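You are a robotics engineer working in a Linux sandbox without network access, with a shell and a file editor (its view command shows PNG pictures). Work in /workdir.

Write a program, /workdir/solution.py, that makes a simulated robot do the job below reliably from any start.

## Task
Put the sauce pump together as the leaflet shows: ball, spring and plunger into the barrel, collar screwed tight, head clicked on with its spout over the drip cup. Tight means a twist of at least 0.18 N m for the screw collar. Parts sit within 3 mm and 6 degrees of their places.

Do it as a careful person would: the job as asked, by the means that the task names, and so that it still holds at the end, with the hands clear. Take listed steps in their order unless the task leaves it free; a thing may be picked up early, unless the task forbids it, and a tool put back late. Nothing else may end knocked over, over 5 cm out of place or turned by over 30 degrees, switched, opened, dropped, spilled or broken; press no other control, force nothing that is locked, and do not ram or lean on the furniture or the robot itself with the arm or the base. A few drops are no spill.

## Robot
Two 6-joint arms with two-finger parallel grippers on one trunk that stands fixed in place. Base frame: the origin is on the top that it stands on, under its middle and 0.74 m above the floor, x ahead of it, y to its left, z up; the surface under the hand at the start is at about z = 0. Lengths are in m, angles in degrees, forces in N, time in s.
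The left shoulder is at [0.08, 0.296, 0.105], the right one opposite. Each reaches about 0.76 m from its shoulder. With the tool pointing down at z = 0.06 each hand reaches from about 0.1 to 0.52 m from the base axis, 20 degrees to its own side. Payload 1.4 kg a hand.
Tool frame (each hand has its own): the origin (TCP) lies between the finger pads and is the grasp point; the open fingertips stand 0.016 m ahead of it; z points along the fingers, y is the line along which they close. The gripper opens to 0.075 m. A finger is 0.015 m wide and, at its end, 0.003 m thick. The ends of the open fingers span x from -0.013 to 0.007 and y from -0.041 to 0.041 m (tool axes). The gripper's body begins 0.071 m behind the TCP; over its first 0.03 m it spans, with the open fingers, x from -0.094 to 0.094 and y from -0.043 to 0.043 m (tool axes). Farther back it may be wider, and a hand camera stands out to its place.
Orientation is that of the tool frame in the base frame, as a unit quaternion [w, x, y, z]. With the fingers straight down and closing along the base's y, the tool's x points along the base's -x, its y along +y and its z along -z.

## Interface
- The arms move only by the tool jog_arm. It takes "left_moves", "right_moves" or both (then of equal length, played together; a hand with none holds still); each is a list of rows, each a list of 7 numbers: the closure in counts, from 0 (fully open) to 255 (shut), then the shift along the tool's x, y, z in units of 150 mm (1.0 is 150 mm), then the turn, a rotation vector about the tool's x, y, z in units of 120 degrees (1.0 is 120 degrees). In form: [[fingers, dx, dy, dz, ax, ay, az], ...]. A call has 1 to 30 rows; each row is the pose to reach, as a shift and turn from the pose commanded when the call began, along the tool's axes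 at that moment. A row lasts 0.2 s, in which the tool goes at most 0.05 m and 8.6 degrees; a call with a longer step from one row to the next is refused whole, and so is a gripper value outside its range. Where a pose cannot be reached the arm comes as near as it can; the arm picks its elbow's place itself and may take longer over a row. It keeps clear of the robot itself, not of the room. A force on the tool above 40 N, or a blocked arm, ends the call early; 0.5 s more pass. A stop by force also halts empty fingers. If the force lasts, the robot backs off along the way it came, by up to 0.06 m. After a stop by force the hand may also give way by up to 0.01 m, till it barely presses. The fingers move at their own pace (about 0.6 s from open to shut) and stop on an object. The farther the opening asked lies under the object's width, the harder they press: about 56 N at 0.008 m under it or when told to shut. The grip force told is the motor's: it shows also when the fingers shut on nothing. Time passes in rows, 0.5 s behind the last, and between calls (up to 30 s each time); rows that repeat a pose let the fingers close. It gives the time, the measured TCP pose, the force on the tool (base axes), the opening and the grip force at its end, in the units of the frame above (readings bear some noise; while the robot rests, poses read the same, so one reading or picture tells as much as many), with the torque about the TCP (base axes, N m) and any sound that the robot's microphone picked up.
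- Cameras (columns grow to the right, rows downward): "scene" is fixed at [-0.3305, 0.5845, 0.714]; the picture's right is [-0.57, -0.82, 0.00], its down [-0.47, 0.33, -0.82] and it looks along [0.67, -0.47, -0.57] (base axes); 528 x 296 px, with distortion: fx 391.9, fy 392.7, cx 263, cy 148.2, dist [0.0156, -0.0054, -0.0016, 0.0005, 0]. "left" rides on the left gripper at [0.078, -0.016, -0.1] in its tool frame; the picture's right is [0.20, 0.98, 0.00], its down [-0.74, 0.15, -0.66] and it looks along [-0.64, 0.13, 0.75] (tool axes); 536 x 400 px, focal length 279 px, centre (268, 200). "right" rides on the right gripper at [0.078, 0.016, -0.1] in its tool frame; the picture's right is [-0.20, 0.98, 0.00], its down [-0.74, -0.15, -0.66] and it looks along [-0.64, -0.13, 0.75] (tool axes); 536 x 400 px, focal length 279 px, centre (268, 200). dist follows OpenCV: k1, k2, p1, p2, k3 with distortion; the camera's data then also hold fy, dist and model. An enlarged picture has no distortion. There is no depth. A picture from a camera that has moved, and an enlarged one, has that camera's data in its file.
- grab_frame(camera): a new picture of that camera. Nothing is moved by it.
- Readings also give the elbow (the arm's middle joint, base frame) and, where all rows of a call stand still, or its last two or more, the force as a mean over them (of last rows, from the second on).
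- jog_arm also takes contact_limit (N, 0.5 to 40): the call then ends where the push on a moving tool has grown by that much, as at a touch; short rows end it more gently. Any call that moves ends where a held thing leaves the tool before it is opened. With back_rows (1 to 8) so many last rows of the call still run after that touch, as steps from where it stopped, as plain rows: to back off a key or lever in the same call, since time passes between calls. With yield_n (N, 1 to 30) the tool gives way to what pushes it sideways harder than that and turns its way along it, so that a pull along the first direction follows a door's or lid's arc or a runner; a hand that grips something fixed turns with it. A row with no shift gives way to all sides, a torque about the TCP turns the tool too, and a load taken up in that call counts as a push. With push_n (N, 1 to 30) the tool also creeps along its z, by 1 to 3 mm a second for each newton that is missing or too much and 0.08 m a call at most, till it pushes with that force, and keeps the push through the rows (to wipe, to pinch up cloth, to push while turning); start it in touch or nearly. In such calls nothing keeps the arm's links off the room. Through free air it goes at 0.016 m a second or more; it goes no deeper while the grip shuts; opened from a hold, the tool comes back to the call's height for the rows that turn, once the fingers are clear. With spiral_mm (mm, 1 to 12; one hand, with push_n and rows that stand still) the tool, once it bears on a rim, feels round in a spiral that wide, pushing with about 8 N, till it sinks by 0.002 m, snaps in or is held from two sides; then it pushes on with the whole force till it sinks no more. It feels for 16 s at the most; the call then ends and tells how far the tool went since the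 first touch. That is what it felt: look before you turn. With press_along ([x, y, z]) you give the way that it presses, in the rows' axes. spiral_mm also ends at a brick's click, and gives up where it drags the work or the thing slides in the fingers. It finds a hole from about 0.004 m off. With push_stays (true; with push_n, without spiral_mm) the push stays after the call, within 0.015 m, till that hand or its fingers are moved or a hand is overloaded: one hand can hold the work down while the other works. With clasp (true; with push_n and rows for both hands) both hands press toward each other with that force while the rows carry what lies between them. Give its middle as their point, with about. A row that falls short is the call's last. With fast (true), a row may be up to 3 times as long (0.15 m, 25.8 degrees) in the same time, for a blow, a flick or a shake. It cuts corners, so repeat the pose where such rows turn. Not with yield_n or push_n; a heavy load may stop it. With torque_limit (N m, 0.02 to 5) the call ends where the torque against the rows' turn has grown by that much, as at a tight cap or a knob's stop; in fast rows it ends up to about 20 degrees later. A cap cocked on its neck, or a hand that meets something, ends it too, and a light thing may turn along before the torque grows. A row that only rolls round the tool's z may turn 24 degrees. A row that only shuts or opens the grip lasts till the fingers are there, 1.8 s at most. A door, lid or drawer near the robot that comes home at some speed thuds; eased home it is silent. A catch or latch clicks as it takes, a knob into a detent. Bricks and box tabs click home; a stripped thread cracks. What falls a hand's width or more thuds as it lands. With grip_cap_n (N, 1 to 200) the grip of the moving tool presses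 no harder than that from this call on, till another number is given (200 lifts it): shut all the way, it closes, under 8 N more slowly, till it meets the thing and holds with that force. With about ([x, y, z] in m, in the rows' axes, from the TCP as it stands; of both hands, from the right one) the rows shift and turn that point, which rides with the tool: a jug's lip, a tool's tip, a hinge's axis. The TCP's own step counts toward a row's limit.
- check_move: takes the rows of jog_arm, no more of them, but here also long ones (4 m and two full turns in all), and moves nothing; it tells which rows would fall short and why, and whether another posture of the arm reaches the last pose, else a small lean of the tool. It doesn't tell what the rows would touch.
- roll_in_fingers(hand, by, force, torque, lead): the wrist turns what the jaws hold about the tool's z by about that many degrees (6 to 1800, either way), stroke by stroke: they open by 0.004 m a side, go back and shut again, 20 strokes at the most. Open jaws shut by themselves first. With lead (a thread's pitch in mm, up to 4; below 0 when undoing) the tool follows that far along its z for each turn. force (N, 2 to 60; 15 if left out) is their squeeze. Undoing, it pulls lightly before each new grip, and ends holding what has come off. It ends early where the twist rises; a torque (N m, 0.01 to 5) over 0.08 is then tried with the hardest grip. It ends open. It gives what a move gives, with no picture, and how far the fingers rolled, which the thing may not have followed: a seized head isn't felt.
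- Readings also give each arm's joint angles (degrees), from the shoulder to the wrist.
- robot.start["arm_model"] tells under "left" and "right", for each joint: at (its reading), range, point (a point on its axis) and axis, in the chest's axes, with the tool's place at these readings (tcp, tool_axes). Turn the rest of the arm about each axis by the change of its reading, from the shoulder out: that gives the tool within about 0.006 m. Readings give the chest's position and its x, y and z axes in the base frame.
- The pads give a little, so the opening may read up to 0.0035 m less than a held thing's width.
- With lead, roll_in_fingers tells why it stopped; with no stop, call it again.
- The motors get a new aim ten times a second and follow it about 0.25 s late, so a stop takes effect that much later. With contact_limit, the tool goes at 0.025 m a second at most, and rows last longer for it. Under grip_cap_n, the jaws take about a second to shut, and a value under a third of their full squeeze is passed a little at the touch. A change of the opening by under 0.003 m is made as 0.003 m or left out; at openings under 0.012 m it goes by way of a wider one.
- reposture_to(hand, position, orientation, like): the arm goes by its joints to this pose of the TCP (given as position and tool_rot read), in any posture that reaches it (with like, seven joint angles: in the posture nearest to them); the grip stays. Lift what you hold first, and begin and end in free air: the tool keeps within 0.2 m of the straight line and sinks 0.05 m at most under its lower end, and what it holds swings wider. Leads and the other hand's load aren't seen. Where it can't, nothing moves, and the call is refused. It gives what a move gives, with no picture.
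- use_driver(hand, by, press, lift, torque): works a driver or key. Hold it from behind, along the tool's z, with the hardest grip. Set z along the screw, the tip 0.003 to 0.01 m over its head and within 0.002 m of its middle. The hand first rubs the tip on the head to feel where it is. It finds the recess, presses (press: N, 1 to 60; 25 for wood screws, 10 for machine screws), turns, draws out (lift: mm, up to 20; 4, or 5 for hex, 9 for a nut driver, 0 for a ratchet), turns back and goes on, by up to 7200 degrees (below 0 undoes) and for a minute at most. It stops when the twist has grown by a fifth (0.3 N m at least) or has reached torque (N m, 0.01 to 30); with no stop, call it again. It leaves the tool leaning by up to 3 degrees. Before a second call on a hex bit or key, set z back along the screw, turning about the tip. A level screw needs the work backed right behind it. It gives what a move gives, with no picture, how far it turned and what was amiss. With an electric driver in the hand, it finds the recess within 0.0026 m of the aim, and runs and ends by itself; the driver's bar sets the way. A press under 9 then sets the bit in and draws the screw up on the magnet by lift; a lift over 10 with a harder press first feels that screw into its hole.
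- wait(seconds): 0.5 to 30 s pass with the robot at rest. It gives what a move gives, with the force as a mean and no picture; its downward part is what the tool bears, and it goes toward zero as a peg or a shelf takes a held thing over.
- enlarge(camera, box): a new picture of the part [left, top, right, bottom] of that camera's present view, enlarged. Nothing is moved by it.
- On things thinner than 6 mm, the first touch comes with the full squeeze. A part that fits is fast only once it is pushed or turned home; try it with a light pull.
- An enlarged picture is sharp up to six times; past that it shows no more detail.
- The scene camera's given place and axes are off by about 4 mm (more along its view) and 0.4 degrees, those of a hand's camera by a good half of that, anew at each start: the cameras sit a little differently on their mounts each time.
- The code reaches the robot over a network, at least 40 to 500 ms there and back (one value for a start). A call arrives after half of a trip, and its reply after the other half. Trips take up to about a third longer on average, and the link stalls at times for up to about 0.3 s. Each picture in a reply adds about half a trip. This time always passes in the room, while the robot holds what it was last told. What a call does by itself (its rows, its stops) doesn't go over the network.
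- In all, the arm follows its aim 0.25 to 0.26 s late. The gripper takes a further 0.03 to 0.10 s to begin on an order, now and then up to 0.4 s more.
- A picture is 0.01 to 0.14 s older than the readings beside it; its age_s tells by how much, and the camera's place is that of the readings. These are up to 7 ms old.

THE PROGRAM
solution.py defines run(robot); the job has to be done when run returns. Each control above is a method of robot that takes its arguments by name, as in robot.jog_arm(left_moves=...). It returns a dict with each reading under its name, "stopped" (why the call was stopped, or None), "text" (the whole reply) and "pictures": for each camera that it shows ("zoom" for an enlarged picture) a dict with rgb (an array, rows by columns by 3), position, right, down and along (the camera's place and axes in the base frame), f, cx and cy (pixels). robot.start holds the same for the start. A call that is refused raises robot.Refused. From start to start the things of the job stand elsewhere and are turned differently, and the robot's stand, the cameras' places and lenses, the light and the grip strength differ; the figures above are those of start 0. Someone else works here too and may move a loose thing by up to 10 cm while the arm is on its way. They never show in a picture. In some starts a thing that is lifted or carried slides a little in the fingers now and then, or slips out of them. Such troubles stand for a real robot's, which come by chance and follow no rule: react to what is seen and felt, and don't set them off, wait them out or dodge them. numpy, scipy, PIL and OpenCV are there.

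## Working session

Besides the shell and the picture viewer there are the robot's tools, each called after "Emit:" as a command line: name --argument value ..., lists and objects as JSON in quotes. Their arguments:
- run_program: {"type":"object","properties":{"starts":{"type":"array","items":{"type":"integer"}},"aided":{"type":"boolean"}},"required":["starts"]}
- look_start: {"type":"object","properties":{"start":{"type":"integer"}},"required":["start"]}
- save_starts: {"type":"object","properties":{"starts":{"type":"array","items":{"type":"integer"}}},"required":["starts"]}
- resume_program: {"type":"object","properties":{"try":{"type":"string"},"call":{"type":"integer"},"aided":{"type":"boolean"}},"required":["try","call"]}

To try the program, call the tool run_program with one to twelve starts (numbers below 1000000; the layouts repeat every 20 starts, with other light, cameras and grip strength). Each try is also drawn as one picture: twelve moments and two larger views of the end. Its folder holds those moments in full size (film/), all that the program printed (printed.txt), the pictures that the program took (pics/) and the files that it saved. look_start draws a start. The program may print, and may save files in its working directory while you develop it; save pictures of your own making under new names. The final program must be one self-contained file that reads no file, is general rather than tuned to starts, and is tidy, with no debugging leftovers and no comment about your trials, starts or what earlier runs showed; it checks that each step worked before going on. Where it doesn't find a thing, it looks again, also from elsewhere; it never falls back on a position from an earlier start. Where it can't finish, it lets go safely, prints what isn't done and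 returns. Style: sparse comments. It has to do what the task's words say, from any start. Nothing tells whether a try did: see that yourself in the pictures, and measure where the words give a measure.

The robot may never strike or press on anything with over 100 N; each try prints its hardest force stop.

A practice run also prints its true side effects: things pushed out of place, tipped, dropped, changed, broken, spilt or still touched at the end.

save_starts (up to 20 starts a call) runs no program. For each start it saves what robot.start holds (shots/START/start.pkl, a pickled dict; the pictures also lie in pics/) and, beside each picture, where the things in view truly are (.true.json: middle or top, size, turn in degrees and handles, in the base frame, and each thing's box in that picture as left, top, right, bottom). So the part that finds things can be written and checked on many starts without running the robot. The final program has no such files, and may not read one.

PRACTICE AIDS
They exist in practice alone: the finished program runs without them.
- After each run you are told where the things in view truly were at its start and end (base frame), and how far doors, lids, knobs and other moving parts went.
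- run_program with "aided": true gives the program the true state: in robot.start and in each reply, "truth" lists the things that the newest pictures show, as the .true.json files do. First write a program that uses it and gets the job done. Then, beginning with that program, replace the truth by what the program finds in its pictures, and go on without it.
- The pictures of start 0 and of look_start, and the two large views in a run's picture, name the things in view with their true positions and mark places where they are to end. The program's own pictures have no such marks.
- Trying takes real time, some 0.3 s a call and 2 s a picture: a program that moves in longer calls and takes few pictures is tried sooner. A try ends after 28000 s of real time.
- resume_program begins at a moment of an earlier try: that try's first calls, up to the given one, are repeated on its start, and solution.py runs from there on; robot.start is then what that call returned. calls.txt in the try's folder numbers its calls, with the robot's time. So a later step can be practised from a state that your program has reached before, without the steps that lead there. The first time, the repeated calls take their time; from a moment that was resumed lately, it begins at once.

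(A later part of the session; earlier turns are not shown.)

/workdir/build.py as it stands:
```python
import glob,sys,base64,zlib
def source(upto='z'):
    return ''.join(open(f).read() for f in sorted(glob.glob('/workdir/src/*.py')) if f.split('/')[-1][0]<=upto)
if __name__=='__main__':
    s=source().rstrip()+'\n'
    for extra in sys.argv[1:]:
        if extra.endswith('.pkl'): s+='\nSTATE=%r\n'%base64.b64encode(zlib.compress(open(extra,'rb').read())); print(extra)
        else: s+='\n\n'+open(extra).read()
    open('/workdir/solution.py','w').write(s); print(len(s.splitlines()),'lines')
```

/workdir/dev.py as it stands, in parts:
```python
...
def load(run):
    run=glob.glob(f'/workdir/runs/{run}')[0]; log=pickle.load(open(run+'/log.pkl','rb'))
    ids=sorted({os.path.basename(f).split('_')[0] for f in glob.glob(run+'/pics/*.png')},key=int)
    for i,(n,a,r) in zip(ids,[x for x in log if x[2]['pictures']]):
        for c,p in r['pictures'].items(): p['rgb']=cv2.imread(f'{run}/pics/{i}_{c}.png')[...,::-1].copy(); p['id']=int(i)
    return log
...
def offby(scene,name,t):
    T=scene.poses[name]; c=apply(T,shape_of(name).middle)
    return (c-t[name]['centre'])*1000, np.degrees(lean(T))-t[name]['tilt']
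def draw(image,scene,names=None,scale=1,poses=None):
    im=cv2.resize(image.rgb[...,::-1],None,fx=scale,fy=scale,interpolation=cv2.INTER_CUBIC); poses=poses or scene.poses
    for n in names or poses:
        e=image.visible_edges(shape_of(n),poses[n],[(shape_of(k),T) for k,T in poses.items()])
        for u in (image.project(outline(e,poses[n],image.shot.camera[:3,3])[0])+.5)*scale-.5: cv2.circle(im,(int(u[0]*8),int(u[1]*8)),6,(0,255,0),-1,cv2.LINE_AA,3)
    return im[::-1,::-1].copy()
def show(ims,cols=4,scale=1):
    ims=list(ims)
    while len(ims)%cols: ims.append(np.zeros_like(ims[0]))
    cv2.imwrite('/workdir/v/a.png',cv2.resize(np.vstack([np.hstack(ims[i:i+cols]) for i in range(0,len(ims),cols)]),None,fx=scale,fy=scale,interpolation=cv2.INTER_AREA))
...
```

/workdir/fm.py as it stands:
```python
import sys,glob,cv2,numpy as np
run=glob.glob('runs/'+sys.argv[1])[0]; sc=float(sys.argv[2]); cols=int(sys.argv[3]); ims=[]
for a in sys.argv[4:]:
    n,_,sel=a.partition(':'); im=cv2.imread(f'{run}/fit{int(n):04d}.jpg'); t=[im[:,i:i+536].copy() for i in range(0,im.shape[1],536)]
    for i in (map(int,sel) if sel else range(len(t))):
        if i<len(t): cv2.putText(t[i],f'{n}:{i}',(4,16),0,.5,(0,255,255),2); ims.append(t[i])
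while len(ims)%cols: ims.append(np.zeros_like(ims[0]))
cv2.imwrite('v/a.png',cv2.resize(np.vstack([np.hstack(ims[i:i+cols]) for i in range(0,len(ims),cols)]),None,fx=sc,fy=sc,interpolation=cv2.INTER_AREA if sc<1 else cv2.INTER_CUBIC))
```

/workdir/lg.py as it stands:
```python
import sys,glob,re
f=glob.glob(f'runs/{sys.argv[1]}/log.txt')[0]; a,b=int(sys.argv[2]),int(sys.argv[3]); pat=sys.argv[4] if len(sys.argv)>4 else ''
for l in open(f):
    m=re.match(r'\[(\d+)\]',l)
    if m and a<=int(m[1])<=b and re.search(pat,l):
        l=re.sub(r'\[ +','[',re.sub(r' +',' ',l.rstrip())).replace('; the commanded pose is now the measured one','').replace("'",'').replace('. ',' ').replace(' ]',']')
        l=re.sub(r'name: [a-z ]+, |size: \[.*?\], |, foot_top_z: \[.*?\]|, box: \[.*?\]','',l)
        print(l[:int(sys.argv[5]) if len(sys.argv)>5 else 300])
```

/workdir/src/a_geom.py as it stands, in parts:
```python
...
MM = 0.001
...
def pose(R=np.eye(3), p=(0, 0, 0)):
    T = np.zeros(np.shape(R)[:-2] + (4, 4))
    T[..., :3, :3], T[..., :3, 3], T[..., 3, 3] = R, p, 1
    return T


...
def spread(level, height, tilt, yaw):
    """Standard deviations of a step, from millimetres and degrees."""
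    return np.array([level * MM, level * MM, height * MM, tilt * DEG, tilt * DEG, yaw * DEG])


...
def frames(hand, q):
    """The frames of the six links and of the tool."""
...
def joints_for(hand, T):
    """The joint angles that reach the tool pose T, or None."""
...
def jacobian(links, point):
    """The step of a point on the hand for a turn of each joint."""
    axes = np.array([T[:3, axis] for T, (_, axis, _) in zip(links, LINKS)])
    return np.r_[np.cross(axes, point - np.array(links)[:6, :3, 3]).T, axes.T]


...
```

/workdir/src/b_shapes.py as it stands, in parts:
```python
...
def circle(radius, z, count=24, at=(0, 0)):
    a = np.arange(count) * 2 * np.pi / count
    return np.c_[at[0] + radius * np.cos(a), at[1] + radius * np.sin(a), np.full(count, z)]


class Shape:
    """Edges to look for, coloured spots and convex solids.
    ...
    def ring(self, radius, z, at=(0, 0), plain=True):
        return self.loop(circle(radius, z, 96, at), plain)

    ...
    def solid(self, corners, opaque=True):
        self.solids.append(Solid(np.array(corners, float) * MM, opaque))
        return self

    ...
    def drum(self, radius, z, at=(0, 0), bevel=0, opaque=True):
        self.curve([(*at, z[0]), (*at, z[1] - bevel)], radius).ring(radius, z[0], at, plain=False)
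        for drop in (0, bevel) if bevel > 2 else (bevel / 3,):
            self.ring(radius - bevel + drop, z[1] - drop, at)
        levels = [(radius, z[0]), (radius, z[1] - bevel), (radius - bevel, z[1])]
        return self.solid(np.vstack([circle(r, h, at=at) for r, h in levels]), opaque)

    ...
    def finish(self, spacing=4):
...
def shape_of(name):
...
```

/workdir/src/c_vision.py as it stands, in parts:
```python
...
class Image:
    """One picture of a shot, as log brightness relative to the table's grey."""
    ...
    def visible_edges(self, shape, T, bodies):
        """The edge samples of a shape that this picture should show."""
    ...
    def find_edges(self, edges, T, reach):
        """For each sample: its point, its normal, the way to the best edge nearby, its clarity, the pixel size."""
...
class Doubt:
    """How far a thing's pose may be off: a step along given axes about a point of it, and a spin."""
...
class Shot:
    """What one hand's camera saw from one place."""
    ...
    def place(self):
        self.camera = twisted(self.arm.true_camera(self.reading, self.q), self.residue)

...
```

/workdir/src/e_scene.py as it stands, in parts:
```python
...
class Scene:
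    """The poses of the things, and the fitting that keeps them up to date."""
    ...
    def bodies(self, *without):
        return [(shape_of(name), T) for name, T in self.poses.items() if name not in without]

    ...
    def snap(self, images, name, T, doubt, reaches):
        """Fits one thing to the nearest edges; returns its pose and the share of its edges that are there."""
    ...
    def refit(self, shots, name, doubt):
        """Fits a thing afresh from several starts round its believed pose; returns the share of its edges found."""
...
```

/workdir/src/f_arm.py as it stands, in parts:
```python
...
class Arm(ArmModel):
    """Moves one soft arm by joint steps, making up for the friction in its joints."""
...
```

Emit:
resume_program --try "014_start9" --call 438 --aided true

```text
start 9: the program ran to its end; ended at 951 s after 168 calls; force stops 0; side effects: none; picture: runs/018_start9/film.png
truly, at the start (base frame, m): sauce pump jar middle [0.269, 0.049, 0.054], turned -91.0 degrees; square pump lid middle [0.189, 0.212, 0.026], turned -162.0 degrees; pump barrel middle [0.365, 0.21, 0.069], turned -161.0 degrees; pump spring middle [0.346, -0.189, 0.039], turned -13.0 degrees; pump plunger middle [0.324, 0.273, 0.078], turned -92.0 degrees; portion ring middle [0.386, -0.126, 0.012], turned 159.0 degrees; drip cup middle [0.175, -0.09, 0.024], turned 76.0 degrees; screw collar middle [0.27, -0.098, 0.027], turned -90.0 degrees; spout head middle [0.266, -0.21, 0.016], turned 148.0 degrees; sauce pump leaflet middle [0.545, 0.353, 0.133], turned -90.0 degrees; left pump board middle [0.263, 0.233, 0.02], turned -92.0 degrees; right pump board middle [0.265, -0.14, 0.016], turned -90.0 degrees; napkin middle [0.349, -0.529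, 0.021], its own corners [[0.47, -0.515, 0.001], [0.412, -0.596, 0.001], [0.216, -0.547, 0.001], [0.371, -0.435, 0.015]], 26% lying open
truly, at the end (base frame, m): sauce pump jar middle [0.269, 0.049, 0.054], turned -91.0 degrees; square pump lid middle [0.307, 0.048, 0.117], turned 179.0 degrees; pump barrel middle [0.306, 0.048, 0.088], turned 177.0 degrees; valve ball middle [0.306, 0.048, 0.042], turned -69.0 degrees; pump spring middle [0.306, 0.049, 0.071], turned 23.0 degrees; portion ring middle [0.306, 0.049, 0.161], turned -139.0 degrees; drip cup middle [0.206, 0.05, 0.025], turned 97.0 degrees; screw collar middle [0.307, 0.048, 0.137], turned -84.0 degrees; spout head middle [0.262, 0.051, 0.219], turned -93.0 degrees; right pump board middle [0.265, -0.14, 0.016], turned -90.0 degrees; left pump board middle [0.263, 0.233, 0.02], turned -92.0 degrees; sauce pump leaflet middle [0.545, 0.353, 0.133], turned -90.0 degrees
```

```bash
cd /workdir; python3 lg.py 018_start9 325 740 'stroke [-0-9]|adjust|plan|reached|truth|=====|heard|stop' 170
```

```text
[440] plan ring right cost 2.6 tilt 38
[445] adjust [r] ring s0.91/170 d[0 0 -0.] err[3 0.2 -0.7] tilt 35.0/34
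[459] adjust [r, l] ring s0.95/147 d[0.5 -0.4 0.5] err[2.8 0.8 0.5] tilt 1.8/3 | jar s0.77/66 d[0 -0 -0.] err[1.7 0.6 0.4] tilt 0.2/0 | lid s0.79/78 d[0.1 -0.1 -0.1] err[
[468] adjust [r, l] ring s0.94/150 d[0 0 0.4] err[2.2 0.6 1.1] tilt 0.3/1 | jar s0.72/66 d[0 0 -0.] err[1.6 0.6 0.4] tilt 0.2/0 | lid s0.80/90 d[0.3 -0.2 -0.3] err[3.1 1.
[483] reached ring 6.58697839016153 {centre: [0.308, 0.048, 0.167], yaw: -140.0, tilt: 1}
[488] truth {centre: [0.308, 0.049, 0.161], yaw: -140.0, tilt: 0}
[488] ===== ring t=0 cpu=6
[488] plan head right cost 3.3 tilt 32
[493] adjust [r] head s0.73/336 d[-0.1 0 0] err[1.4 -1.7 1.1] tilt 2.6/2
[508] adjust [r, l] head s0.73/527 d[0.1 -0 0.2] err[4 -0.5 0.8] tilt 2.0/2 | jar s0.88/63 d[-0.1 0 -0] err[1.3 0.4 0.4] tilt 0.2/0 | lid s0.85/134 d[-0.1 -0.2 -0] err[2.
[517] adjust [r, l] head s0.70/539 d[0.1 -0 0.1] err[3.6 -0.6 0.9] tilt 0.3/1 | jar s0.86/64 d[0.1 -0.1 -0] err[1.2 0.4 0.4] tilt 0.2/0 | lid s0.84/179 d[-0.1 -0.1 0.1] e
[524] stroke 4 [0.4 -0.2 -5.4] [2.1 1.7 2.4] head[0.262, 0.051, 0.223]y-93.0t2 plunger[0.307, 0.049, 0.157]y-139.0t1 None
[525] stroke 0 [-0.2 -0.4 -8.4] [0.8 1.4 4.7] head[0.262, 0.052, 0.222]y-93.0t2 plunger[0.307, 0.049, 0.157]y-139.0t1 None
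[526] stroke -4 [-0.3 -0.4 -12.1] [1 0.7 5.2] head[0.262, 0.052, 0.222]y-93.0t3 plunger[0.307, 0.049, 0.157]y-139.0t1 None
[527] stroke -8 [0.3 -0.9 -15.8] [0.5 1.5 6.1] head[0.262, 0.052, 0.221]y-93.0t4 plunger[0.307, 0.049, 0.157]y-139.0t1 None
[528] stroke -12 [-0.6 -0.8 -19.3] [0.6 -0.2 6.4] head[0.262, 0.052, 0.22]y-93.0t4 plunger[0.307, 0.049, 0.157]y-139.0t1 None
[529] stroke -16 [-0.6 -1.1 -22.7] [-0.4 -0.2 8.1] head[0.262, 0.052, 0.22]y-93.0t5 plunger[0.307, 0.049, 0.157]y-139.0t1 None
[530] stroke -20 [-0.5 -1.2 -24.8] [0.7 -0.8 7] head[0.263, 0.052, 0.218]y-93.0t5 plunger[0.307, 0.049, 0.157]y-139.0t1 None
[531] stroke -24 [-1.2 -1.1 -28.4] [-0.4 -1.1 8.4] head[0.263, 0.052, 0.217]y-93.0t5 plunger[0.307, 0.049, 0.157]y-139.0t1 None
[532] stroke -28 [-0.9 -1.5 -32.2] [-1 -2.3 8.9] head[0.263, 0.052, 0.217]y-93.0t6 plunger[0.308, 0.049, 0.157]y-139.0t1 None
[533] stroke -32 [-1.2 -1.4 -36] [-0.8 -1.6 10.6] head[0.263, 0.052, 0.217]y-93.0t7 plunger[0.308, 0.049, 0.157]y-139.0t1 None
[534] stroke -36 [-1.3 -1.6 -39.6] [-0.5 -2.8 11.1] head[0.263, 0.052, 0.217]y-93.0t7 plunger[0.308, 0.049, 0.157]y-139.0t2 None
[535] stroke -40 [-1.5 -1.6 -43.4] [-2.3 -3 12.7] head[0.263, 0.052, 0.216]y-93.0t8 plunger[0.308, 0.05, 0.157]y-139.0t2 None
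[536] stroke -44 [-1.4 -1.7 -47.2] [-2.2 -2.3 12.7] head[0.263, 0.052, 0.216]y-93.0t8 plunger[0.308, 0.05, 0.157]y-139.0t2 None
[537] stroke -48 [-1.6 -2 -51.2] [-3.6 -3.6 15] head[0.263, 0.052, 0.216]y-92.0t9 plunger[0.308, 0.05, 0.157]y-139.0t2 None
[538] stroke -52 [-1.7 -2 -55.1] [-2.9 -4.8 14.5] head[0.263, 0.052, 0.216]y-92.0t9 plunger[0.308, 0.05, 0.157]y-139.0t2 None
[539] stroke -56 [-2.3 -1.9 -59] [-3.4 -4.8 16.3] head[0.263, 0.052, 0.216]y-92.0t9 plunger[0.308, 0.05, 0.157]y-139.0t2 None
[540] stroke -60 [-2.3 -2.4 -62.8] [-4 -6.6 15.8] head[0.263, 0.052, 0.215]y-92.0t10 plunger[0.308, 0.05, 0.157]y-139.0t2 None
[541] stroke -64 [-1.9 -2.9 -66.4] [-4.8 -6 15.3] head[0.264, 0.052, 0.215]y-92.0t10 plunger[0.308, 0.05, 0.157]y-138.0t2 None
[542] stroke -68 [-2.5 -3.3 -68.9] [-4.4 -6.2 17.6] head[0.264, 0.052, 0.215]y-92.0t10 plunger[0.308, 0.05, 0.157]y-138.0t2 None
[543] stroke -72 [-3 -3.7 -70.1] [-5.5 -8 18.5] head[0.264, 0.052, 0.215]y-92.0t11 plunger[0.308, 0.05, 0.157]y-138.0t2 None
[544] stroke -76 [-3.3 -3.8 -73.8] [-5.2 -7.4 18.6] head[0.264, 0.052, 0.215]y-92.0t11 plunger[0.308, 0.05, 0.157]y-138.0t2 None
[545] stroke -80 [-3.9 -4.4 -77.8] [-6.4 -8 20.2] head[0.264, 0.052, 0.215]y-92.0t11 plunger[0.308, 0.05, 0.157]y-138.0t2 None
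[546] stroke -84 [-3.5 -5.1 -81.7] [-6.1 -8.8 19.1] head[0.265, 0.052, 0.215]y-92.0t11 plunger[0.308, 0.05, 0.157]y-138.0t2 None
[547] stroke -88 [-4 -5.3 -85.2] [-6.9 -9.4 22.3] head[0.265, 0.052, 0.215]y-92.0t10 plunger[0.308, 0.05, 0.157]y-138.0t2 None
[548] stroke -92 [-4.1 -5.4 -88.1] [-7.6 -10.4 22.6] head[0.265, 0.052, 0.215]y-92.0t10 plunger[0.309, 0.05, 0.157]y-138.0t3 None
[549] stroke -96 [-4.2 -5.4 -91.1] [-7.4 -11.1 22.8] head[0.265, 0.053, 0.216]y-92.0t10 plunger[0.309, 0.05, 0.157]y-138.0t3 None
[549] ===== pressed t=869 cpu=12
[550] stroke -96 [-4.1 -5.4 -91] [-8 -11 23.1] head[0.265, 0.053, 0.216]y-92.0t10 plunger[0.309, 0.05, 0.157]y-138.0t3 None
[551] stroke -88 [-5.1 -5.4 -85.2] [-8.2 -12.1 18.9] head[0.265, 0.053, 0.216]y-92.0t9 plunger[0.309, 0.05, 0.157]y-138.0t2 None
[552] stroke -80 [-4.5 -5.6 -77.6] [-6.6 -9.8 16.8] head[0.265, 0.053, 0.217]y-93.0t8 plunger[0.309, 0.05, 0.157]y-138.0t2 None
[553] stroke -72 [-4.3 -5.2 -70] [-6.1 -7.8 15.3] head[0.265, 0.053, 0.217]y-93.0t7 plunger[0.309, 0.05, 0.157]y-138.0t2 None
[554] stroke -64 [-3.6 -4.3 -66.1] [-5.4 -7.6 13.2] head[0.265, 0.053, 0.217]y-93.0t6 plunger[0.308, 0.05, 0.157]y-139.0t2 None
[555] stroke -56 [-3.2 -4.2 -58.5] [-3.6 -6.2 11.8] head[0.265, 0.053, 0.218]y-93.0t5 plunger[0.308, 0.05, 0.157]y-139.0t2 None
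[556] stroke -48 [-3.6 -3.6 -50.6] [-4.5 -5.8 7.6] head[0.265, 0.053, 0.218]y-93.0t4 plunger[0.308, 0.05, 0.157]y-139.0t2 None
[557] stroke -40 [-3.3 -3.5 -42.9] [-2.8 -3.1 7.5] head[0.265, 0.053, 0.219]y-93.0t3 plunger[0.308, 0.05, 0.157]y-139.0t2 None
[558] stroke -32 [-3 -3.5 -35.2] [-1.1 -3.1 4.1] head[0.265, 0.053, 0.219]y-93.0t2 plunger[0.308, 0.05, 0.157]y-139.0t2 None
[559] stroke -24 [-1.9 -2 -27.4] [-1.5 -3.3 1.9] head[0.264, 0.051, 0.22]y-93.0t1 plunger[0.308, 0.049, 0.157]y-139.0t1 None
[560] stroke -16 [-1.4 -0.4 -20] [-1.2 -2.3 -0.5] head[0.263, 0.05, 0.22]y-93.0t2 plunger[0.307, 0.049, 0.157]y-139.0t1 None
[561] stroke -8 [0.6 2.3 -12.8] [-1.4 -1.9 -2.3] head[0.261, 0.048, 0.221]y-93.0t3 plunger[0.306, 0.047, 0.157]y-139.0t2 None
[566] truth {centre: [0.262, 0.051, 0.219], yaw: -93.0, tilt: 0}
[566] ===== head t=0 cpu=12
[566] plan cup left cost 3.1 tilt 52
[571] adjust [l] cup s0.84/334 d[0 -0.2 -0.1] err[1.9 -0.8 0.2] tilt 0.8/0
[585] adjust [l, r] cup s0.64/464 d[-0.1 0 -0] err[0.8 -0.8 1.4] tilt 0.5/1 | jar s0.68/958 d[-0 -0.2 0] err[2.3 -0.1 0.5] tilt 0.2/0 | lid s0.82/31 d[-0 -0.2 0] err[2.6 
[594] adjust [l, r] cup s0.65/445 d[-0.2 0 0.1] err[-0.1 0.1 0.2] tilt 0.5/1 | jar s0.71/774 d[-0 -0.1 0.1] err[1.4 -0.8 0.7] tilt 0.2/0 | lid s0.99/19 d[-0.3 -0.6 -0.1] 
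[601] reached cup 2.2037120413279125 {centre: [0.211, 0.048, 0.027], yaw: 99.0, tilt: 2}
[606] truth {centre: [0.206, 0.05, 0.025], yaw: 97.0, tilt: 12}
[606] ===== cup t=0 cpu=20
```

```bash
cd /workdir; cat > u21.py <<'E'
import os; os.environ['OPENBLAS_NUM_THREADS']='1'
import glob,pickle,sys,build
exec(build.source())
np.set_printoptions(precision=2,suppress=True,linewidth=200)
L=pickle.load(open(f'runs/{sys.argv[1]}/log.pkl','rb')); n0=int(sys.argv[2])
for i in range(int(sys.argv[3]),int(sys.argv[4]),int(sys.argv[5])):
    n,a,r=L[i-n0]
    if 'aim' not in a: continue
    hand='left' if 'left_moves' in a else 'right'
    w,x,y,z=r[hand+'_tool_rot']; T=pose(Rotation.from_quat([x,y,z,w]).as_matrix(),r[hand+'_position']); q=joints_for(hand,T)
    J=jacobian(frames(hand,q),T[:3,3]); tau=J.T@np.r_[r[hand+'_wrist_force'],r[hand+'_torque']]
    print(i,'d',np.degrees(q-a['aim']),'tau',tau,'k',tau/(q-a['aim']))
print(np.degrees(q))
E
python3 u21.py 018_start9 438 522 562 3
```

```text
522 d [ 0.11  0.36 -0.58  0.6   0.2   0.18] tau [-0.32 -0.33 -0.9  -0.8  -0.11  0.02] k [-170.07  -52.59   88.95  -75.77  -31.93    6.56]
525 d [ 0.   -0.23 -1.24  0.62  0.28  0.24] tau [ 0.04 -1.59 -1.63 -0.71  0.01  0.06] k [1357.1   390.48   75.19  -65.66    2.07   14.15]
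528 d [ 0.02 -1.36 -1.62  0.3   0.14  0.33] tau [-0.26 -2.47 -2.09 -0.61 -0.08  0.01] k [-627.42  103.97   73.79 -115.02  -35.17    0.95]
531 d [ 0.03 -2.17 -2.15  0.25  0.03  0.36] tau [-0.11 -3.37 -2.59 -0.5  -0.01  0.  ] k [-216.96   88.97   68.89 -112.84  -31.9     0.12]
534 d [ 0.07 -3.09 -2.92  0.38 -0.03  0.28] tau [-0.52 -4.57 -3.34 -0.48 -0.23 -0.05] k [-438.78   84.74   65.4   -71.76  426.63  -11.16]
537 d [ 0.   -4.33 -3.25  0.12  0.07  0.21] tau [ 0.33 -6.46 -4.52 -0.53  0.12  0.06] k [4562.47   85.48   79.64 -243.57  103.25   17.04]
540 d [-0.01 -5.23 -4.1   0.36 -0.08  0.16] tau [-0.25 -7.08 -4.51 -0.14 -0.12 -0.05] k [1767.93   77.48   63.02  -21.94   86.3   -18.08]
543 d [ 0.02 -6.06 -4.1  -0.14 -0.1   0.08] tau [-0.1  -8.38 -5.29 -0.17 -0.08 -0.02] k [-391.61   79.14   74.07   68.79   47.34  -12.55]
546 d [ 0.07 -6.91 -4.88 -0.12 -0.2   0.06] tau [-0.08 -8.73 -5.48 -0.17 -0.07 -0.02] k [-60.94  72.39  64.37  82.55  20.9  -23.99]
549 d [ 0.01 -7.76 -5.29 -0.2  -0.19  0.01] tau [ -0.21 -10.51  -6.62  -0.31  -0.15  -0.05] k [-1931.37    77.57    71.65    89.43    45.15  -309.36]
552 d [ 0.01 -6.67 -3.7  -2.38 -0.25 -0.06] tau [-0.15 -8.1  -4.66  0.13 -0.1  -0.06] k [-683.44   69.59   72.1    -3.03   24.12   51.26]
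555 d [ 0.11 -4.84 -2.49 -3.36 -0.42  0.11] tau [-0.26 -5.63 -3.42 -0.07 -0.14 -0.09] k [-127.83   66.62   78.62    1.25   19.19  -44.35]
558 d [-0.02 -2.52 -1.27 -3.91 -0.16  0.06] tau [-0.37 -2.1  -1.1   0.13 -0.18 -0.09] k [1187.51   47.77   49.64   -1.86   64.36  -81.62]
561 d [-0.07 -1.03  0.47 -3.16 -0.13  0.01] tau [ 0.04  0.52  0.99  0.66 -0.02 -0.07] k [ -29.69  -28.6   120.65  -11.9     8.64 -512.29]
[ 54.58  12.56 -19.28  60.97  -3.81  14.15]
```

```bash
cd /workdir; python3 fm.py 018_start9 0.75 3 517:0123 594:13
```

```text
(no output)
```

View /workdir/v/a.png

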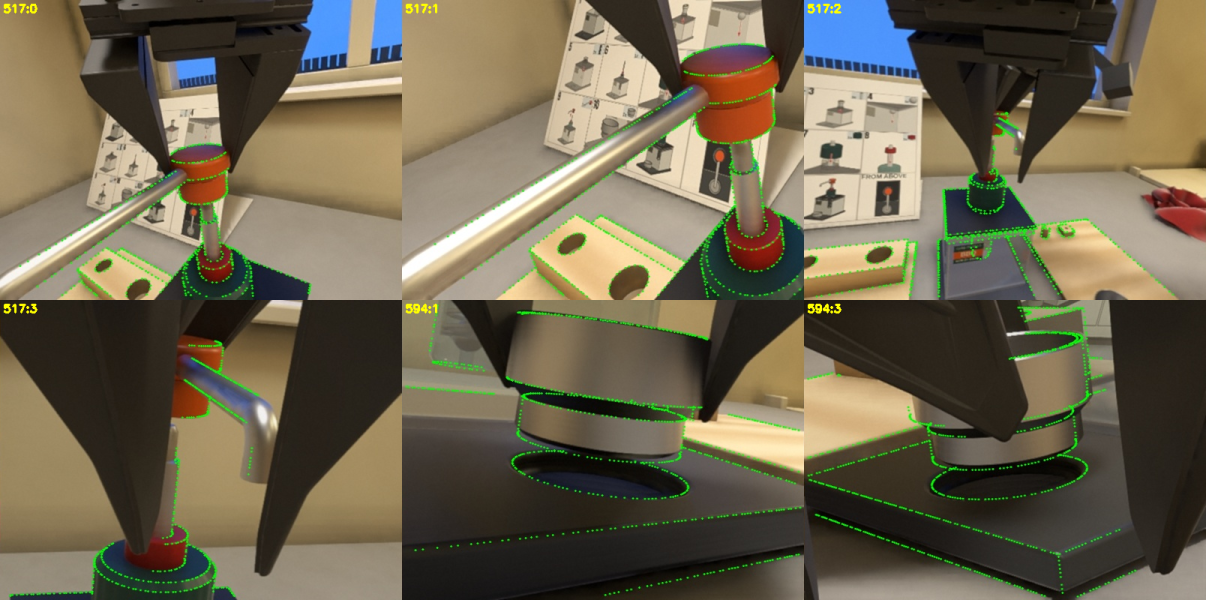

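```bash
cd /workdir; python3 lg.py 018_start9 585 606 '' 150; python3 u21.py 018_start9 438 595 602 1;  python3 - <<'E'
import pickle
L=pickle.load(open('runs/018_start9/log.pkl','rb'))
for i in range(595,605):
    for t in L[i-438][2].get('truth',[]):
        if 'cup' in t['name']: print(i,t['centre'],t['tilt'],t['size'],t['foot_top_z'])
E
```

```text
[585] adjust [l, r] cup s0.64/464 d[-0.1 0 -0] err[0.8 -0.8 1.4] tilt 0.5/1 | jar s0.68/958 d[-0 -0.2 0] err[2.3 -0.1 0.5] tilt 0.2/0 | lid s0.82/31 d
[586] l 1 at [203.6 56.4 55.6] F [0 -0.5 0.1] M [0.3 0.5 0.1] w 50.4 g 15
[587] l 1 at [202.9 56.1 48.9] F [-0.6 -1.8 1.8] M [0.6 0.5 -0.4] w 50.4 g 14
[588] l 1 at [203.9 55.5 47.3] F [0.6 1.4 0.5] M [0.6 0.6 -0.1] w 50.4 g 14
[588] miss [-0.4 -1.3 1.6] [-0.5 0.1 -0.2]
[589] l 1 at [203.9 54 46.2] F [0 -0.4 1.6] M [0.5 0.2 0] w 50.4 g 14
[589] miss [-0.3 0.4 0.1] [-0.1 0 -0.2]
[590] l 1 at [203.7 55.2 44] F [0.2 -0.6 1.5] M [0.4 0.5 -0.3] w 50.4 g 14
[590] miss [-0.2 -0.8 -0.2] [-0.1 0 -0.2]
[594] adjust [l, r] cup s0.65/445 d[-0.2 0 0.1] err[-0.1 0.1 0.2] tilt 0.5/1 | jar s0.71/774 d[-0 -0.1 0.1] err[1.4 -0.8 0.7] tilt 0.2/0 | lid s0.99/1
[595] l 1 at [203.9 54.3 41.4] F [0.6 1.1 1] M [0.7 0.6 -0.4] w 50.4 g 14
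[595] miss [-0.9 0.4 0.1] [-0.1 0.1 -0.2]
[596] l 1 at [203.3 54.8 40.1] F [0.9 0 1] M [0.5 0.4 -0.4] w 50.4 g 14
[596] miss [-0.2 -0.1 -0.6] [-0 -0 -0.1]
[597] l 1 at [202.8 53.9 35.5] F [-0.1 0.8 2.4] M [0.3 0.5 -0.9] w 50.4 g 14
[597] miss [0.3 0.8 -0.5] [0 0.1 -0.1]
[598] l 1 at [203.5 53.8 35.5] F [-1.7 3.1 4.7] M [0.5 0.5 -0.6] w 50.4 g 14
[598] miss [-0.6 1 -3] [0.2 0.4 -0.3]
[599] l 1 at [205.6 52.5 35] F [-0.3 2.2 3.6] M [0.5 0.1 -0.3] w 49.7 g 10
[599] miss [-2.9 2.3 -5.1] [0.8 0.9 -0.7]
[600] l 1 at [206 52.2 34.8] F [-1 1.7 4.7] M [0.9 0 -0.3] w 49.3 g 9
[600] miss [-3.3 2.7 -7.5] [1.2 1.1 -0.7]
[601] l 1 at [206.7 51.4 34.4] F [-0.8 1.9 5.5] M [0.3 0.6 -0.2] w 49.3 g 8
[601] miss [-4 3.6 -9.2] [1.8 1.4 -0.9]
[601] reached cup 2.2037120413279125 {centre: [0.211, 0.048, 0.027], yaw: 99.0, tilt: 2}
[602] l 2 at [207.9 51.5 35.1] F [0.1 -0.5 1.3] M [0.5 0.1 -0.2] w 49.3 g 8
[603] l 2 at [208.3 51.8 35.2] F [0 -0.6 0.7] M [-0.1 0.1 0.2] w 60.2 g 0
[604] l 3 at [208.5 52 55.6] F [0.7 -0.2 -2.2] M [-0.5 0 -0.5] w 60.2 g 0
[606] truth {centre: [0.206, 0.05, 0.025], yaw: 97.0, tilt: 12}
[606] ===== cup t=0 cpu=20
595 d [ 0.27 -0.13 -0.11  0.17  0.18  0.28] tau [ 0.26 -0.13 -0.06  0.07  0.15  0.08] k [56.48 58.71 31.64 23.6  48.32 15.61]
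596 d [ 0.37 -0.32 -0.21  0.48  0.03  0.27] tau [ 0.19 -0.22 -0.42 -0.16  0.11  0.05] k [ 28.62  39.63 116.71 -18.91 182.98  11.16]
597 d [ 0.07 -0.16 -0.31  0.42  0.37  0.1 ] tau [-0.01 -0.54 -0.63 -0.2   0.02  0.06] k [ -4.89 192.35 115.   -27.68   2.77  32.52]
598 d [-0.04 -0.56 -0.51  0.71  0.75  0.04] tau [-0.07 -0.96 -0.67 -0.08  0.08  0.07] k [ 97.13  98.38  74.63  -6.21   5.72 104.65]
599 d [ 0.03 -0.46 -0.49 -0.16  1.24  0.09] tau [ 0.2  -0.77 -0.66 -0.16  0.22  0.09] k [423.15  95.23  77.44  56.76  10.16  60.91]
600 d [ 0.11 -0.74 -0.55 -0.4   1.33  0.2 ] tau [-0.05 -1.05 -1.12 -0.35  0.12  0.08] k [-24.14  81.62 115.59  51.42   5.08  22.71]
601 d [ 0.22 -0.71 -0.35 -1.47  1.5   0.24] tau [ 0.04 -1.29 -1.42 -0.52  0.15  0.01] k [ 10.62 105.15 231.34  20.11   5.58   3.41]
[-69.49 -25.29  70.82  -9.98  18.63 -16.09]
595 [0.209, 0.049, 0.032] 1 [0.052, 0.049, 0.03] [0.017, 0.048]
596 [0.209, 0.049, 0.031] 1 [0.052, 0.049, 0.03] [0.015, 0.047]
597 [0.208, 0.049, 0.027] 2 [0.052, 0.049, 0.03] [0.011, 0.043]
598 [0.209, 0.049, 0.027] 2 [0.052, 0.049, 0.03] [0.01, 0.043]
599 [0.21, 0.048, 0.027] 2 [0.052, 0.049, 0.03] [0.01, 0.043]
600 [0.21, 0.048, 0.027] 3 [0.052, 0.049, 0.03] [0.01, 0.043]
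601 [0.211, 0.048, 0.027] 2 [0.052, 0.049, 0.03] [0.011, 0.043]
602 [0.211, 0.048, 0.027] 1 [0.052, 0.049, 0.03] [0.011, 0.043]
603 [0.206, 0.05, 0.025] 12 [0.052, 0.049, 0.03] [0.003, 0.047]
604 [0.206, 0.05, 0.025] 12 [0.052, 0.049, 0.03] [0.003, 0.047]
```

```bash
cd /workdir; python3 fm.py 018_start9 1.15 2 594:13 585:13
```

```text
(no output)
```

View /workdir/v/a.png

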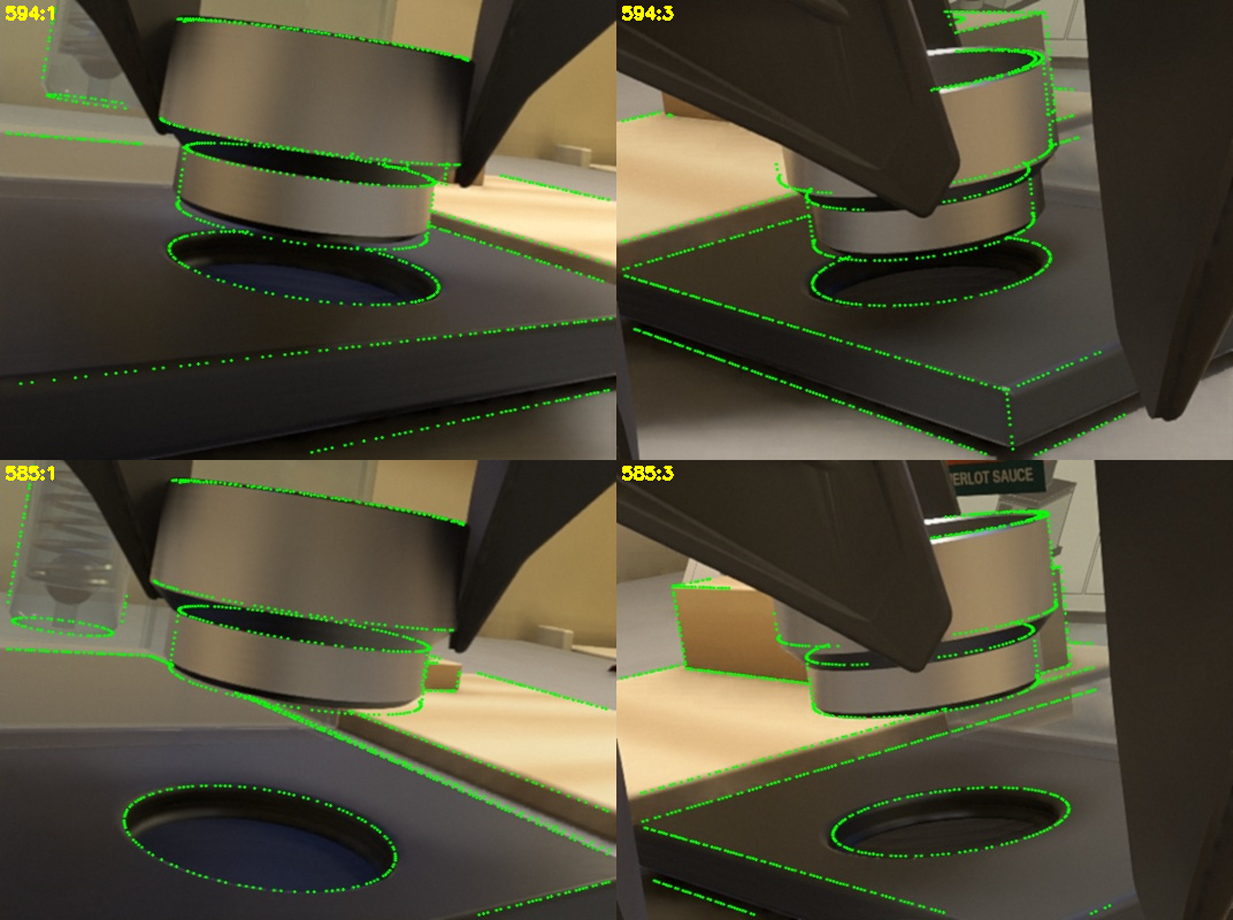

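```bash
cd /workdir; cat u19.py; cat dev.py | head -60; ls runs/018_start9/*.pkl runs/018_start9/pics | head -40
```

```text
from u18 import *
rec=pickle.load(open('v/rec_012_start9.pkl','rb')); P=lambda n,x:[r for r in rec if r[0]==n][0][2][x]
a=axial(rec,233,1,1,P(233,'plunger'),(-16,16),(-6,36),14); b=axial(rec,190,1,1,P(190,'spring'),(-16,16),(-6,36),14)
rec=pickle.load(open('v/rec_011_start11.pkl','rb'))
T=P(198,'barrel'); c=rectify(rec,175,1,1,T,(0,0,119),np.array([1,0,0]),np.array([0,1,0]),(-22,22),(-22,22),13)
cv2.imwrite('v/a.png',hcat([a,b,c]))
import os; os.environ['OPENBLAS_NUM_THREADS']='1'
import build,pickle,glob,time,sys
exec(compile(build.source(),'sol','exec'))
np.set_printoptions(precision=2,suppress=True,linewidth=170)
NAMES={'sauce pump jar':'jar','square pump lid':'lid','pump barrel':'barrel','valve ball':'ball','pump spring':'spring','pump plunger':'plunger','portion ring':'ring','drip cup':'cup','screw collar':'collar','spout head':'head','left pump board':'left board','right pump board':'right board','sauce pump leaflet':'leaflet'}
def load(run):
    run=glob.glob(f'/workdir/runs/{run}')[0]; log=pickle.load(open(run+'/log.pkl','rb'))
    ids=sorted({os.path.basename(f).split('_')[0] for f in glob.glob(run+'/pics/*.png')},key=int)
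    for i,(n,a,r) in zip(ids,[x for x in log if x[2]['pictures']]):
        for c,p in r['pictures'].items(): p['rgb']=cv2.imread(f'{run}/pics/{i}_{c}.png')[...,::-1].copy(); p['id']=int(i)
    return log
def truths(log):
    t={}
    for n,a,r in log:
        for x in r.get('truth',[]):
            if x['name'] in NAMES: t[NAMES[x['name']]]=x
    return t
def survey_shots(k):
    log=load(f'00[67]_start{k}'); arms={h:ArmModel(h,log[0][2]) for h in SIDE}; shots={h:[] for h in SIDE}
    for i,(n,a,r) in enumerate(log):
        if 'left_position' in r:
            for A in arms.values(): A.read(r)
        for h in SIDE:
            if h in r['pictures']: shots[h].append(Shot(arms[h],arms['left' if h=='right' else 'right'],r['pictures'][h]))
    return arms,shots,truths(log)
def offby(scene,name,t):
    T=scene.poses[name]; c=apply(T,shape_of(name).middle)
    return (c-t[name]['centre'])*1000, np.degrees(lean(T))-t[name]['tilt']
def draw(image,scene,names=None,scale=1,poses=None):
    im=cv2.resize(image.rgb[...,::-1],None,fx=scale,fy=scale,interpolation=cv2.INTER_CUBIC); poses=poses or scene.poses
    for n in names or poses:
        e=image.visible_edges(shape_of(n),poses[n],[(shape_of(k),T) for k,T in poses.items()])
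        for u in (image.project(outline(e,poses[n],image.shot.camera[:3,3])[0])+.5)*scale-.5: cv2.circle(im,(int(u[0]*8),int(u[1]*8)),6,(0,255,0),-1,cv2.LINE_AA,3)
    return im[::-1,::-1].copy()
def show(ims,cols=4,scale=1):
    ims=list(ims)
    while len(ims)%cols: ims.append(np.zeros_like(ims[0]))
    cv2.imwrite('/workdir/v/a.png',cv2.resize(np.vstack([np.hstack(ims[i:i+cols]) for i in range(0,len(ims),cols)]),None,fx=scale,fy=scale,interpolation=cv2.INTER_AREA))
def run_shots(run):
    log=load(run); arms={h:ArmModel(h,log[0][2]) for h in SIDE}; shots=[]; last={}
    for i,(n,a,r) in enumerate(log):
        if 'left_position' in r:
            for A in arms.values(): A.read(r)
        for c,p in r['pictures'].items():
            h=a.get('camera',c)
            if h not in SIDE: continue
            if c=='zoom' and h in last and norm(last[h].reading[:3,3]-p['position'])<3e-4: last[h].images.append(Image(last[h],p)); last[h].images[-1].id=p['id']
            elif c!='zoom': last[h]=Shot(arms[h],arms['left' if h=='right' else 'right'],p); last[h].images[0].id=p['id']; shots.append(last[h])
    return arms,shots,log
def plot(series,size=(900,150),lines=True,label=''):
    """series: list of (x,y,colours)"""
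    W,H=size; im=np.full((H,W,3),255,np.uint8); X=np.concatenate([s[0] for s in series]); Y=np.concatenate([s[1] for s in series])
    x0,x1,y0,y1=X.min(),X.max()+1e-9,Y.min(),Y.max()+1e-9; f=lambda x,y:(int(40+(x-x0)/(x1-x0)*(W-50)),int(H-14-(y-y0)/(y1-y0)*(H-20)))
    def ticks(a,b,n):
        s=10**np.floor(np.log10((b-a)/n)); s*=[m for m in(1,2,5,10) if (b-a)/(s*m)<=n][0]; return np.arange(np.ceil(a/s)*s,b,s)
    for y in ticks(y0,y1,6): cv2.line(im,f(x0,y),f(x1,y),(215,)*3); cv2.putText(im,'%.3g'%round(y,6),(0,f(x0,y)[1]+3),0,.35,(0,0,0))
    for x in ticks(x0,x1,W//70): cv2.line(im,f(x,y0),f(x,y1),(215,)*3); cv2.putText(im,'%.3g'%round(x,6),(f(x,y0)[0]-8,H-2),0,.35,(0,0,0))
    for x,y,c in series:
        P=[f(a,b) for a,b in zip(x,y)]
        if lines: cv2.polylines(im,[np.array(P)],False,(150,)*3 if isinstance(c,list) else c)
runs/018_start9/log.pkl
runs/018_start9/refit0445_ring.pkl
runs/018_start9/refit0459_ring.pkl
runs/018_start9/refit0468_ring.pkl
runs/018_start9/refit0493_head.pkl
runs/018_start9/refit0508_head.pkl
runs/018_start9/refit0517_head.pkl
runs/018_start9/refit0571_cup.pkl
runs/018_start9/refit0585_cup.pkl
runs/018_start9/refit0594_cup.pkl
runs/018_start9/state_0488_ring.pkl
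runs/018_start9/state_0549_pressed.pkl
runs/018_start9/state_0566_head.pkl
runs/018_start9/state_0606_cup.pkl

runs/018_start9/pics:
492_right.json
492_right.png
493_zoom.json
493_zoom.png
505_right.json
505_right.png
506_zoom.json
506_zoom.png
507_left.json
507_left.png
508_zoom.json
508_zoom.png
514_right.json
514_right.png
515_zoom.json
515_zoom.png
516_left.json
516_left.png
517_zoom.json
517_zoom.png
536_left.json
536_left.png
537_zoom.json
537_zoom.png
```

```bash
cd /workdir; cat >> dev.py <<'E'
def dumps(run,pattern='*'):
    run=glob.glob(f'/workdir/runs/{run}')[0]; log=pickle.load(open(run+'/log.pkl','rb'))
    ids=sorted({os.path.basename(f).split('_')[0] for f in glob.glob(run+'/pics/*.png')},key=int); w=[(i,x) for i,x in enumerate(log) if x[2]['pictures']]
    n0=max(int(l.split()[0]) for l in open(run+'/calls.txt') if l.split() and l.split()[0].isdigit())-len(log)+1
    pics={i+n0:(k,x[2]['pictures']) for k,(i,x) in zip(ids[::-1],w[::-1])}
    def pic(n):
        k,P=pics[n]; (c,p),=P.items(); return {**p,'rgb':cv2.imread(f'{run}/pics/{k}_{c}.png')[...,::-1].copy()}
    for f in sorted(glob.glob(f'{run}/refit{pattern}.pkl')):
        d=pickle.load(open(f,'rb')); arms={}
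        for a in d['arms']: A=Arm.__new__(Arm); A.__dict__.update(a); arms[A.hand]=A
        shots=[]
        for s in d['shots']:
            S=Shot(arms[s['hand']],arms['left' if s['hand']=='right' else 'right'],pic(s['images'][0][0])); S.q,S.width,S.residue=s['q'],s['width'],s['residue']; S.place()
            S.images+=[Image(S,pic(i[0])) for i in s['images'][1:]]; shots.append(S)
        sc=Scene(); sc.poses=d['poses']; D=Doubt.__new__(Doubt); D.__dict__.update(d['doubt'])
        yield type('D',(),dict(name=d['name'],scene=sc,shots=shots,truth=d['truth'],doubt=D,file=f[14:],images=[i for s in shots for i in s.images]))
E
cat > pf.py <<'E'
"""parameter fit of a shape on refit dumps"""
from dev import *
import dev
base=dev.shape_of; OV={}
dev.shape_of=lambda n:OV.get(n) or base(n)
def score(D,name,move=True):
    tot=0
    for d in D:
        T=d.scene.poses[name]
        if move: T,_=d.scene.snap(d.images,name,T,Doubt(spread(1,1,1,0.5)),(1,0.6,0.4))
        d.T=T; sh=dev.shape_of(name); bodies=d.scene.bodies(name)+[(sh,T)]
        for im in d.images:
            e=im.visible_edges(sh,T,bodies)
            if len(e)>3:
                _,_,way,cl,px=im.find_edges(e,T,0.6*MM); tot+=(cl*np.exp(-.5*(way/np.hypot(.5*px,.15*MM))**2)).sum()
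    return tot
def fit(D,name,make,p,steps=(0.6,0.3,0.15)):
    p=dict(p); OV[name]=make(**p).finish(4); best=score(D,name); print('start',best)
    for st in steps:
        for rep in range(2):
            for d in D: d.scene.poses[name]=d.T
            for k in p:
                for sg in (1,-1):
                    for _ in range(4):
                        q={**p,k:round(p[k]+sg*st,2)}; OV[name]=make(**q).finish(4); s=score(D,name)
                        if s>best: best,p=s,q
                        else: break
            OV[name]=make(**p).finish(4); best=score(D,name)
        print(st,round(best),p,flush=True)
    for d in D: print(d.file,offby(d.scene,name,d.truth)[0],offby(d.scene,'jar',d.truth)[0])
    return p
E
cat > u22.py <<'E'
from pf import *
D=list(dumps('018_start9','*cup'))
for d in D: d.scene.refit(d.shots,'cup',d.doubt)
def make(r0,b,z1,r1,z2,z3,r2):
    s=Shape().drum(r0,(b,z1)).drum(r1,(z2,z3)).ring(r2,z3,plain=False)
    return s.solid(np.vstack([circle(r0,z1),circle(r1,z2)])).solid(np.vstack([circle(r0,b),circle(r0-b,0)]))
fit(D,'cup',make,dict(r0=22,b=1.2,z1=9.5,r1=26,z2=13.7,z3=30.2,r2=24.7))
show([draw(i,d.scene,['cup','jar']) for d in D for i in d.images[1::2]],3,0.78)
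E
time python3 u22.py
```

```text
start 1176.0139110881803
0.6 1295 {'r0': 21.4, 'b': 1.8, 'z1': 9.5, 'r1': 26, 'z2': 13.7, 'z3': 30.8, 'r2': 24.7}
0.3 1433 {'r0': 22.0, 'b': 2.1, 'z1': 9.8, 'r1': 26, 'z2': 13.4, 'z3': 30.8, 'r2': 24.4}
0.15 1467 {'r0': 22.0, 'b': 1.8, 'z1': 9.8, 'r1': 25.55, 'z2': 13.4, 'z3': 30.8, 'r2': 24.55}
018_start9/refit0571_cup.pkl [ 2.15 -1.61 -0.04] [1.21 0.41 0.41]
018_start9/refit0585_cup.pkl [ 1.64 -0.57  1.22] [2.33 0.19 0.48]
018_start9/refit0594_cup.pkl [ 1.49 -0.52  0.34] [ 1.47 -0.69  0.62]
real	0m19.247s
user	0m19.026s
sys	0m0.161s
```

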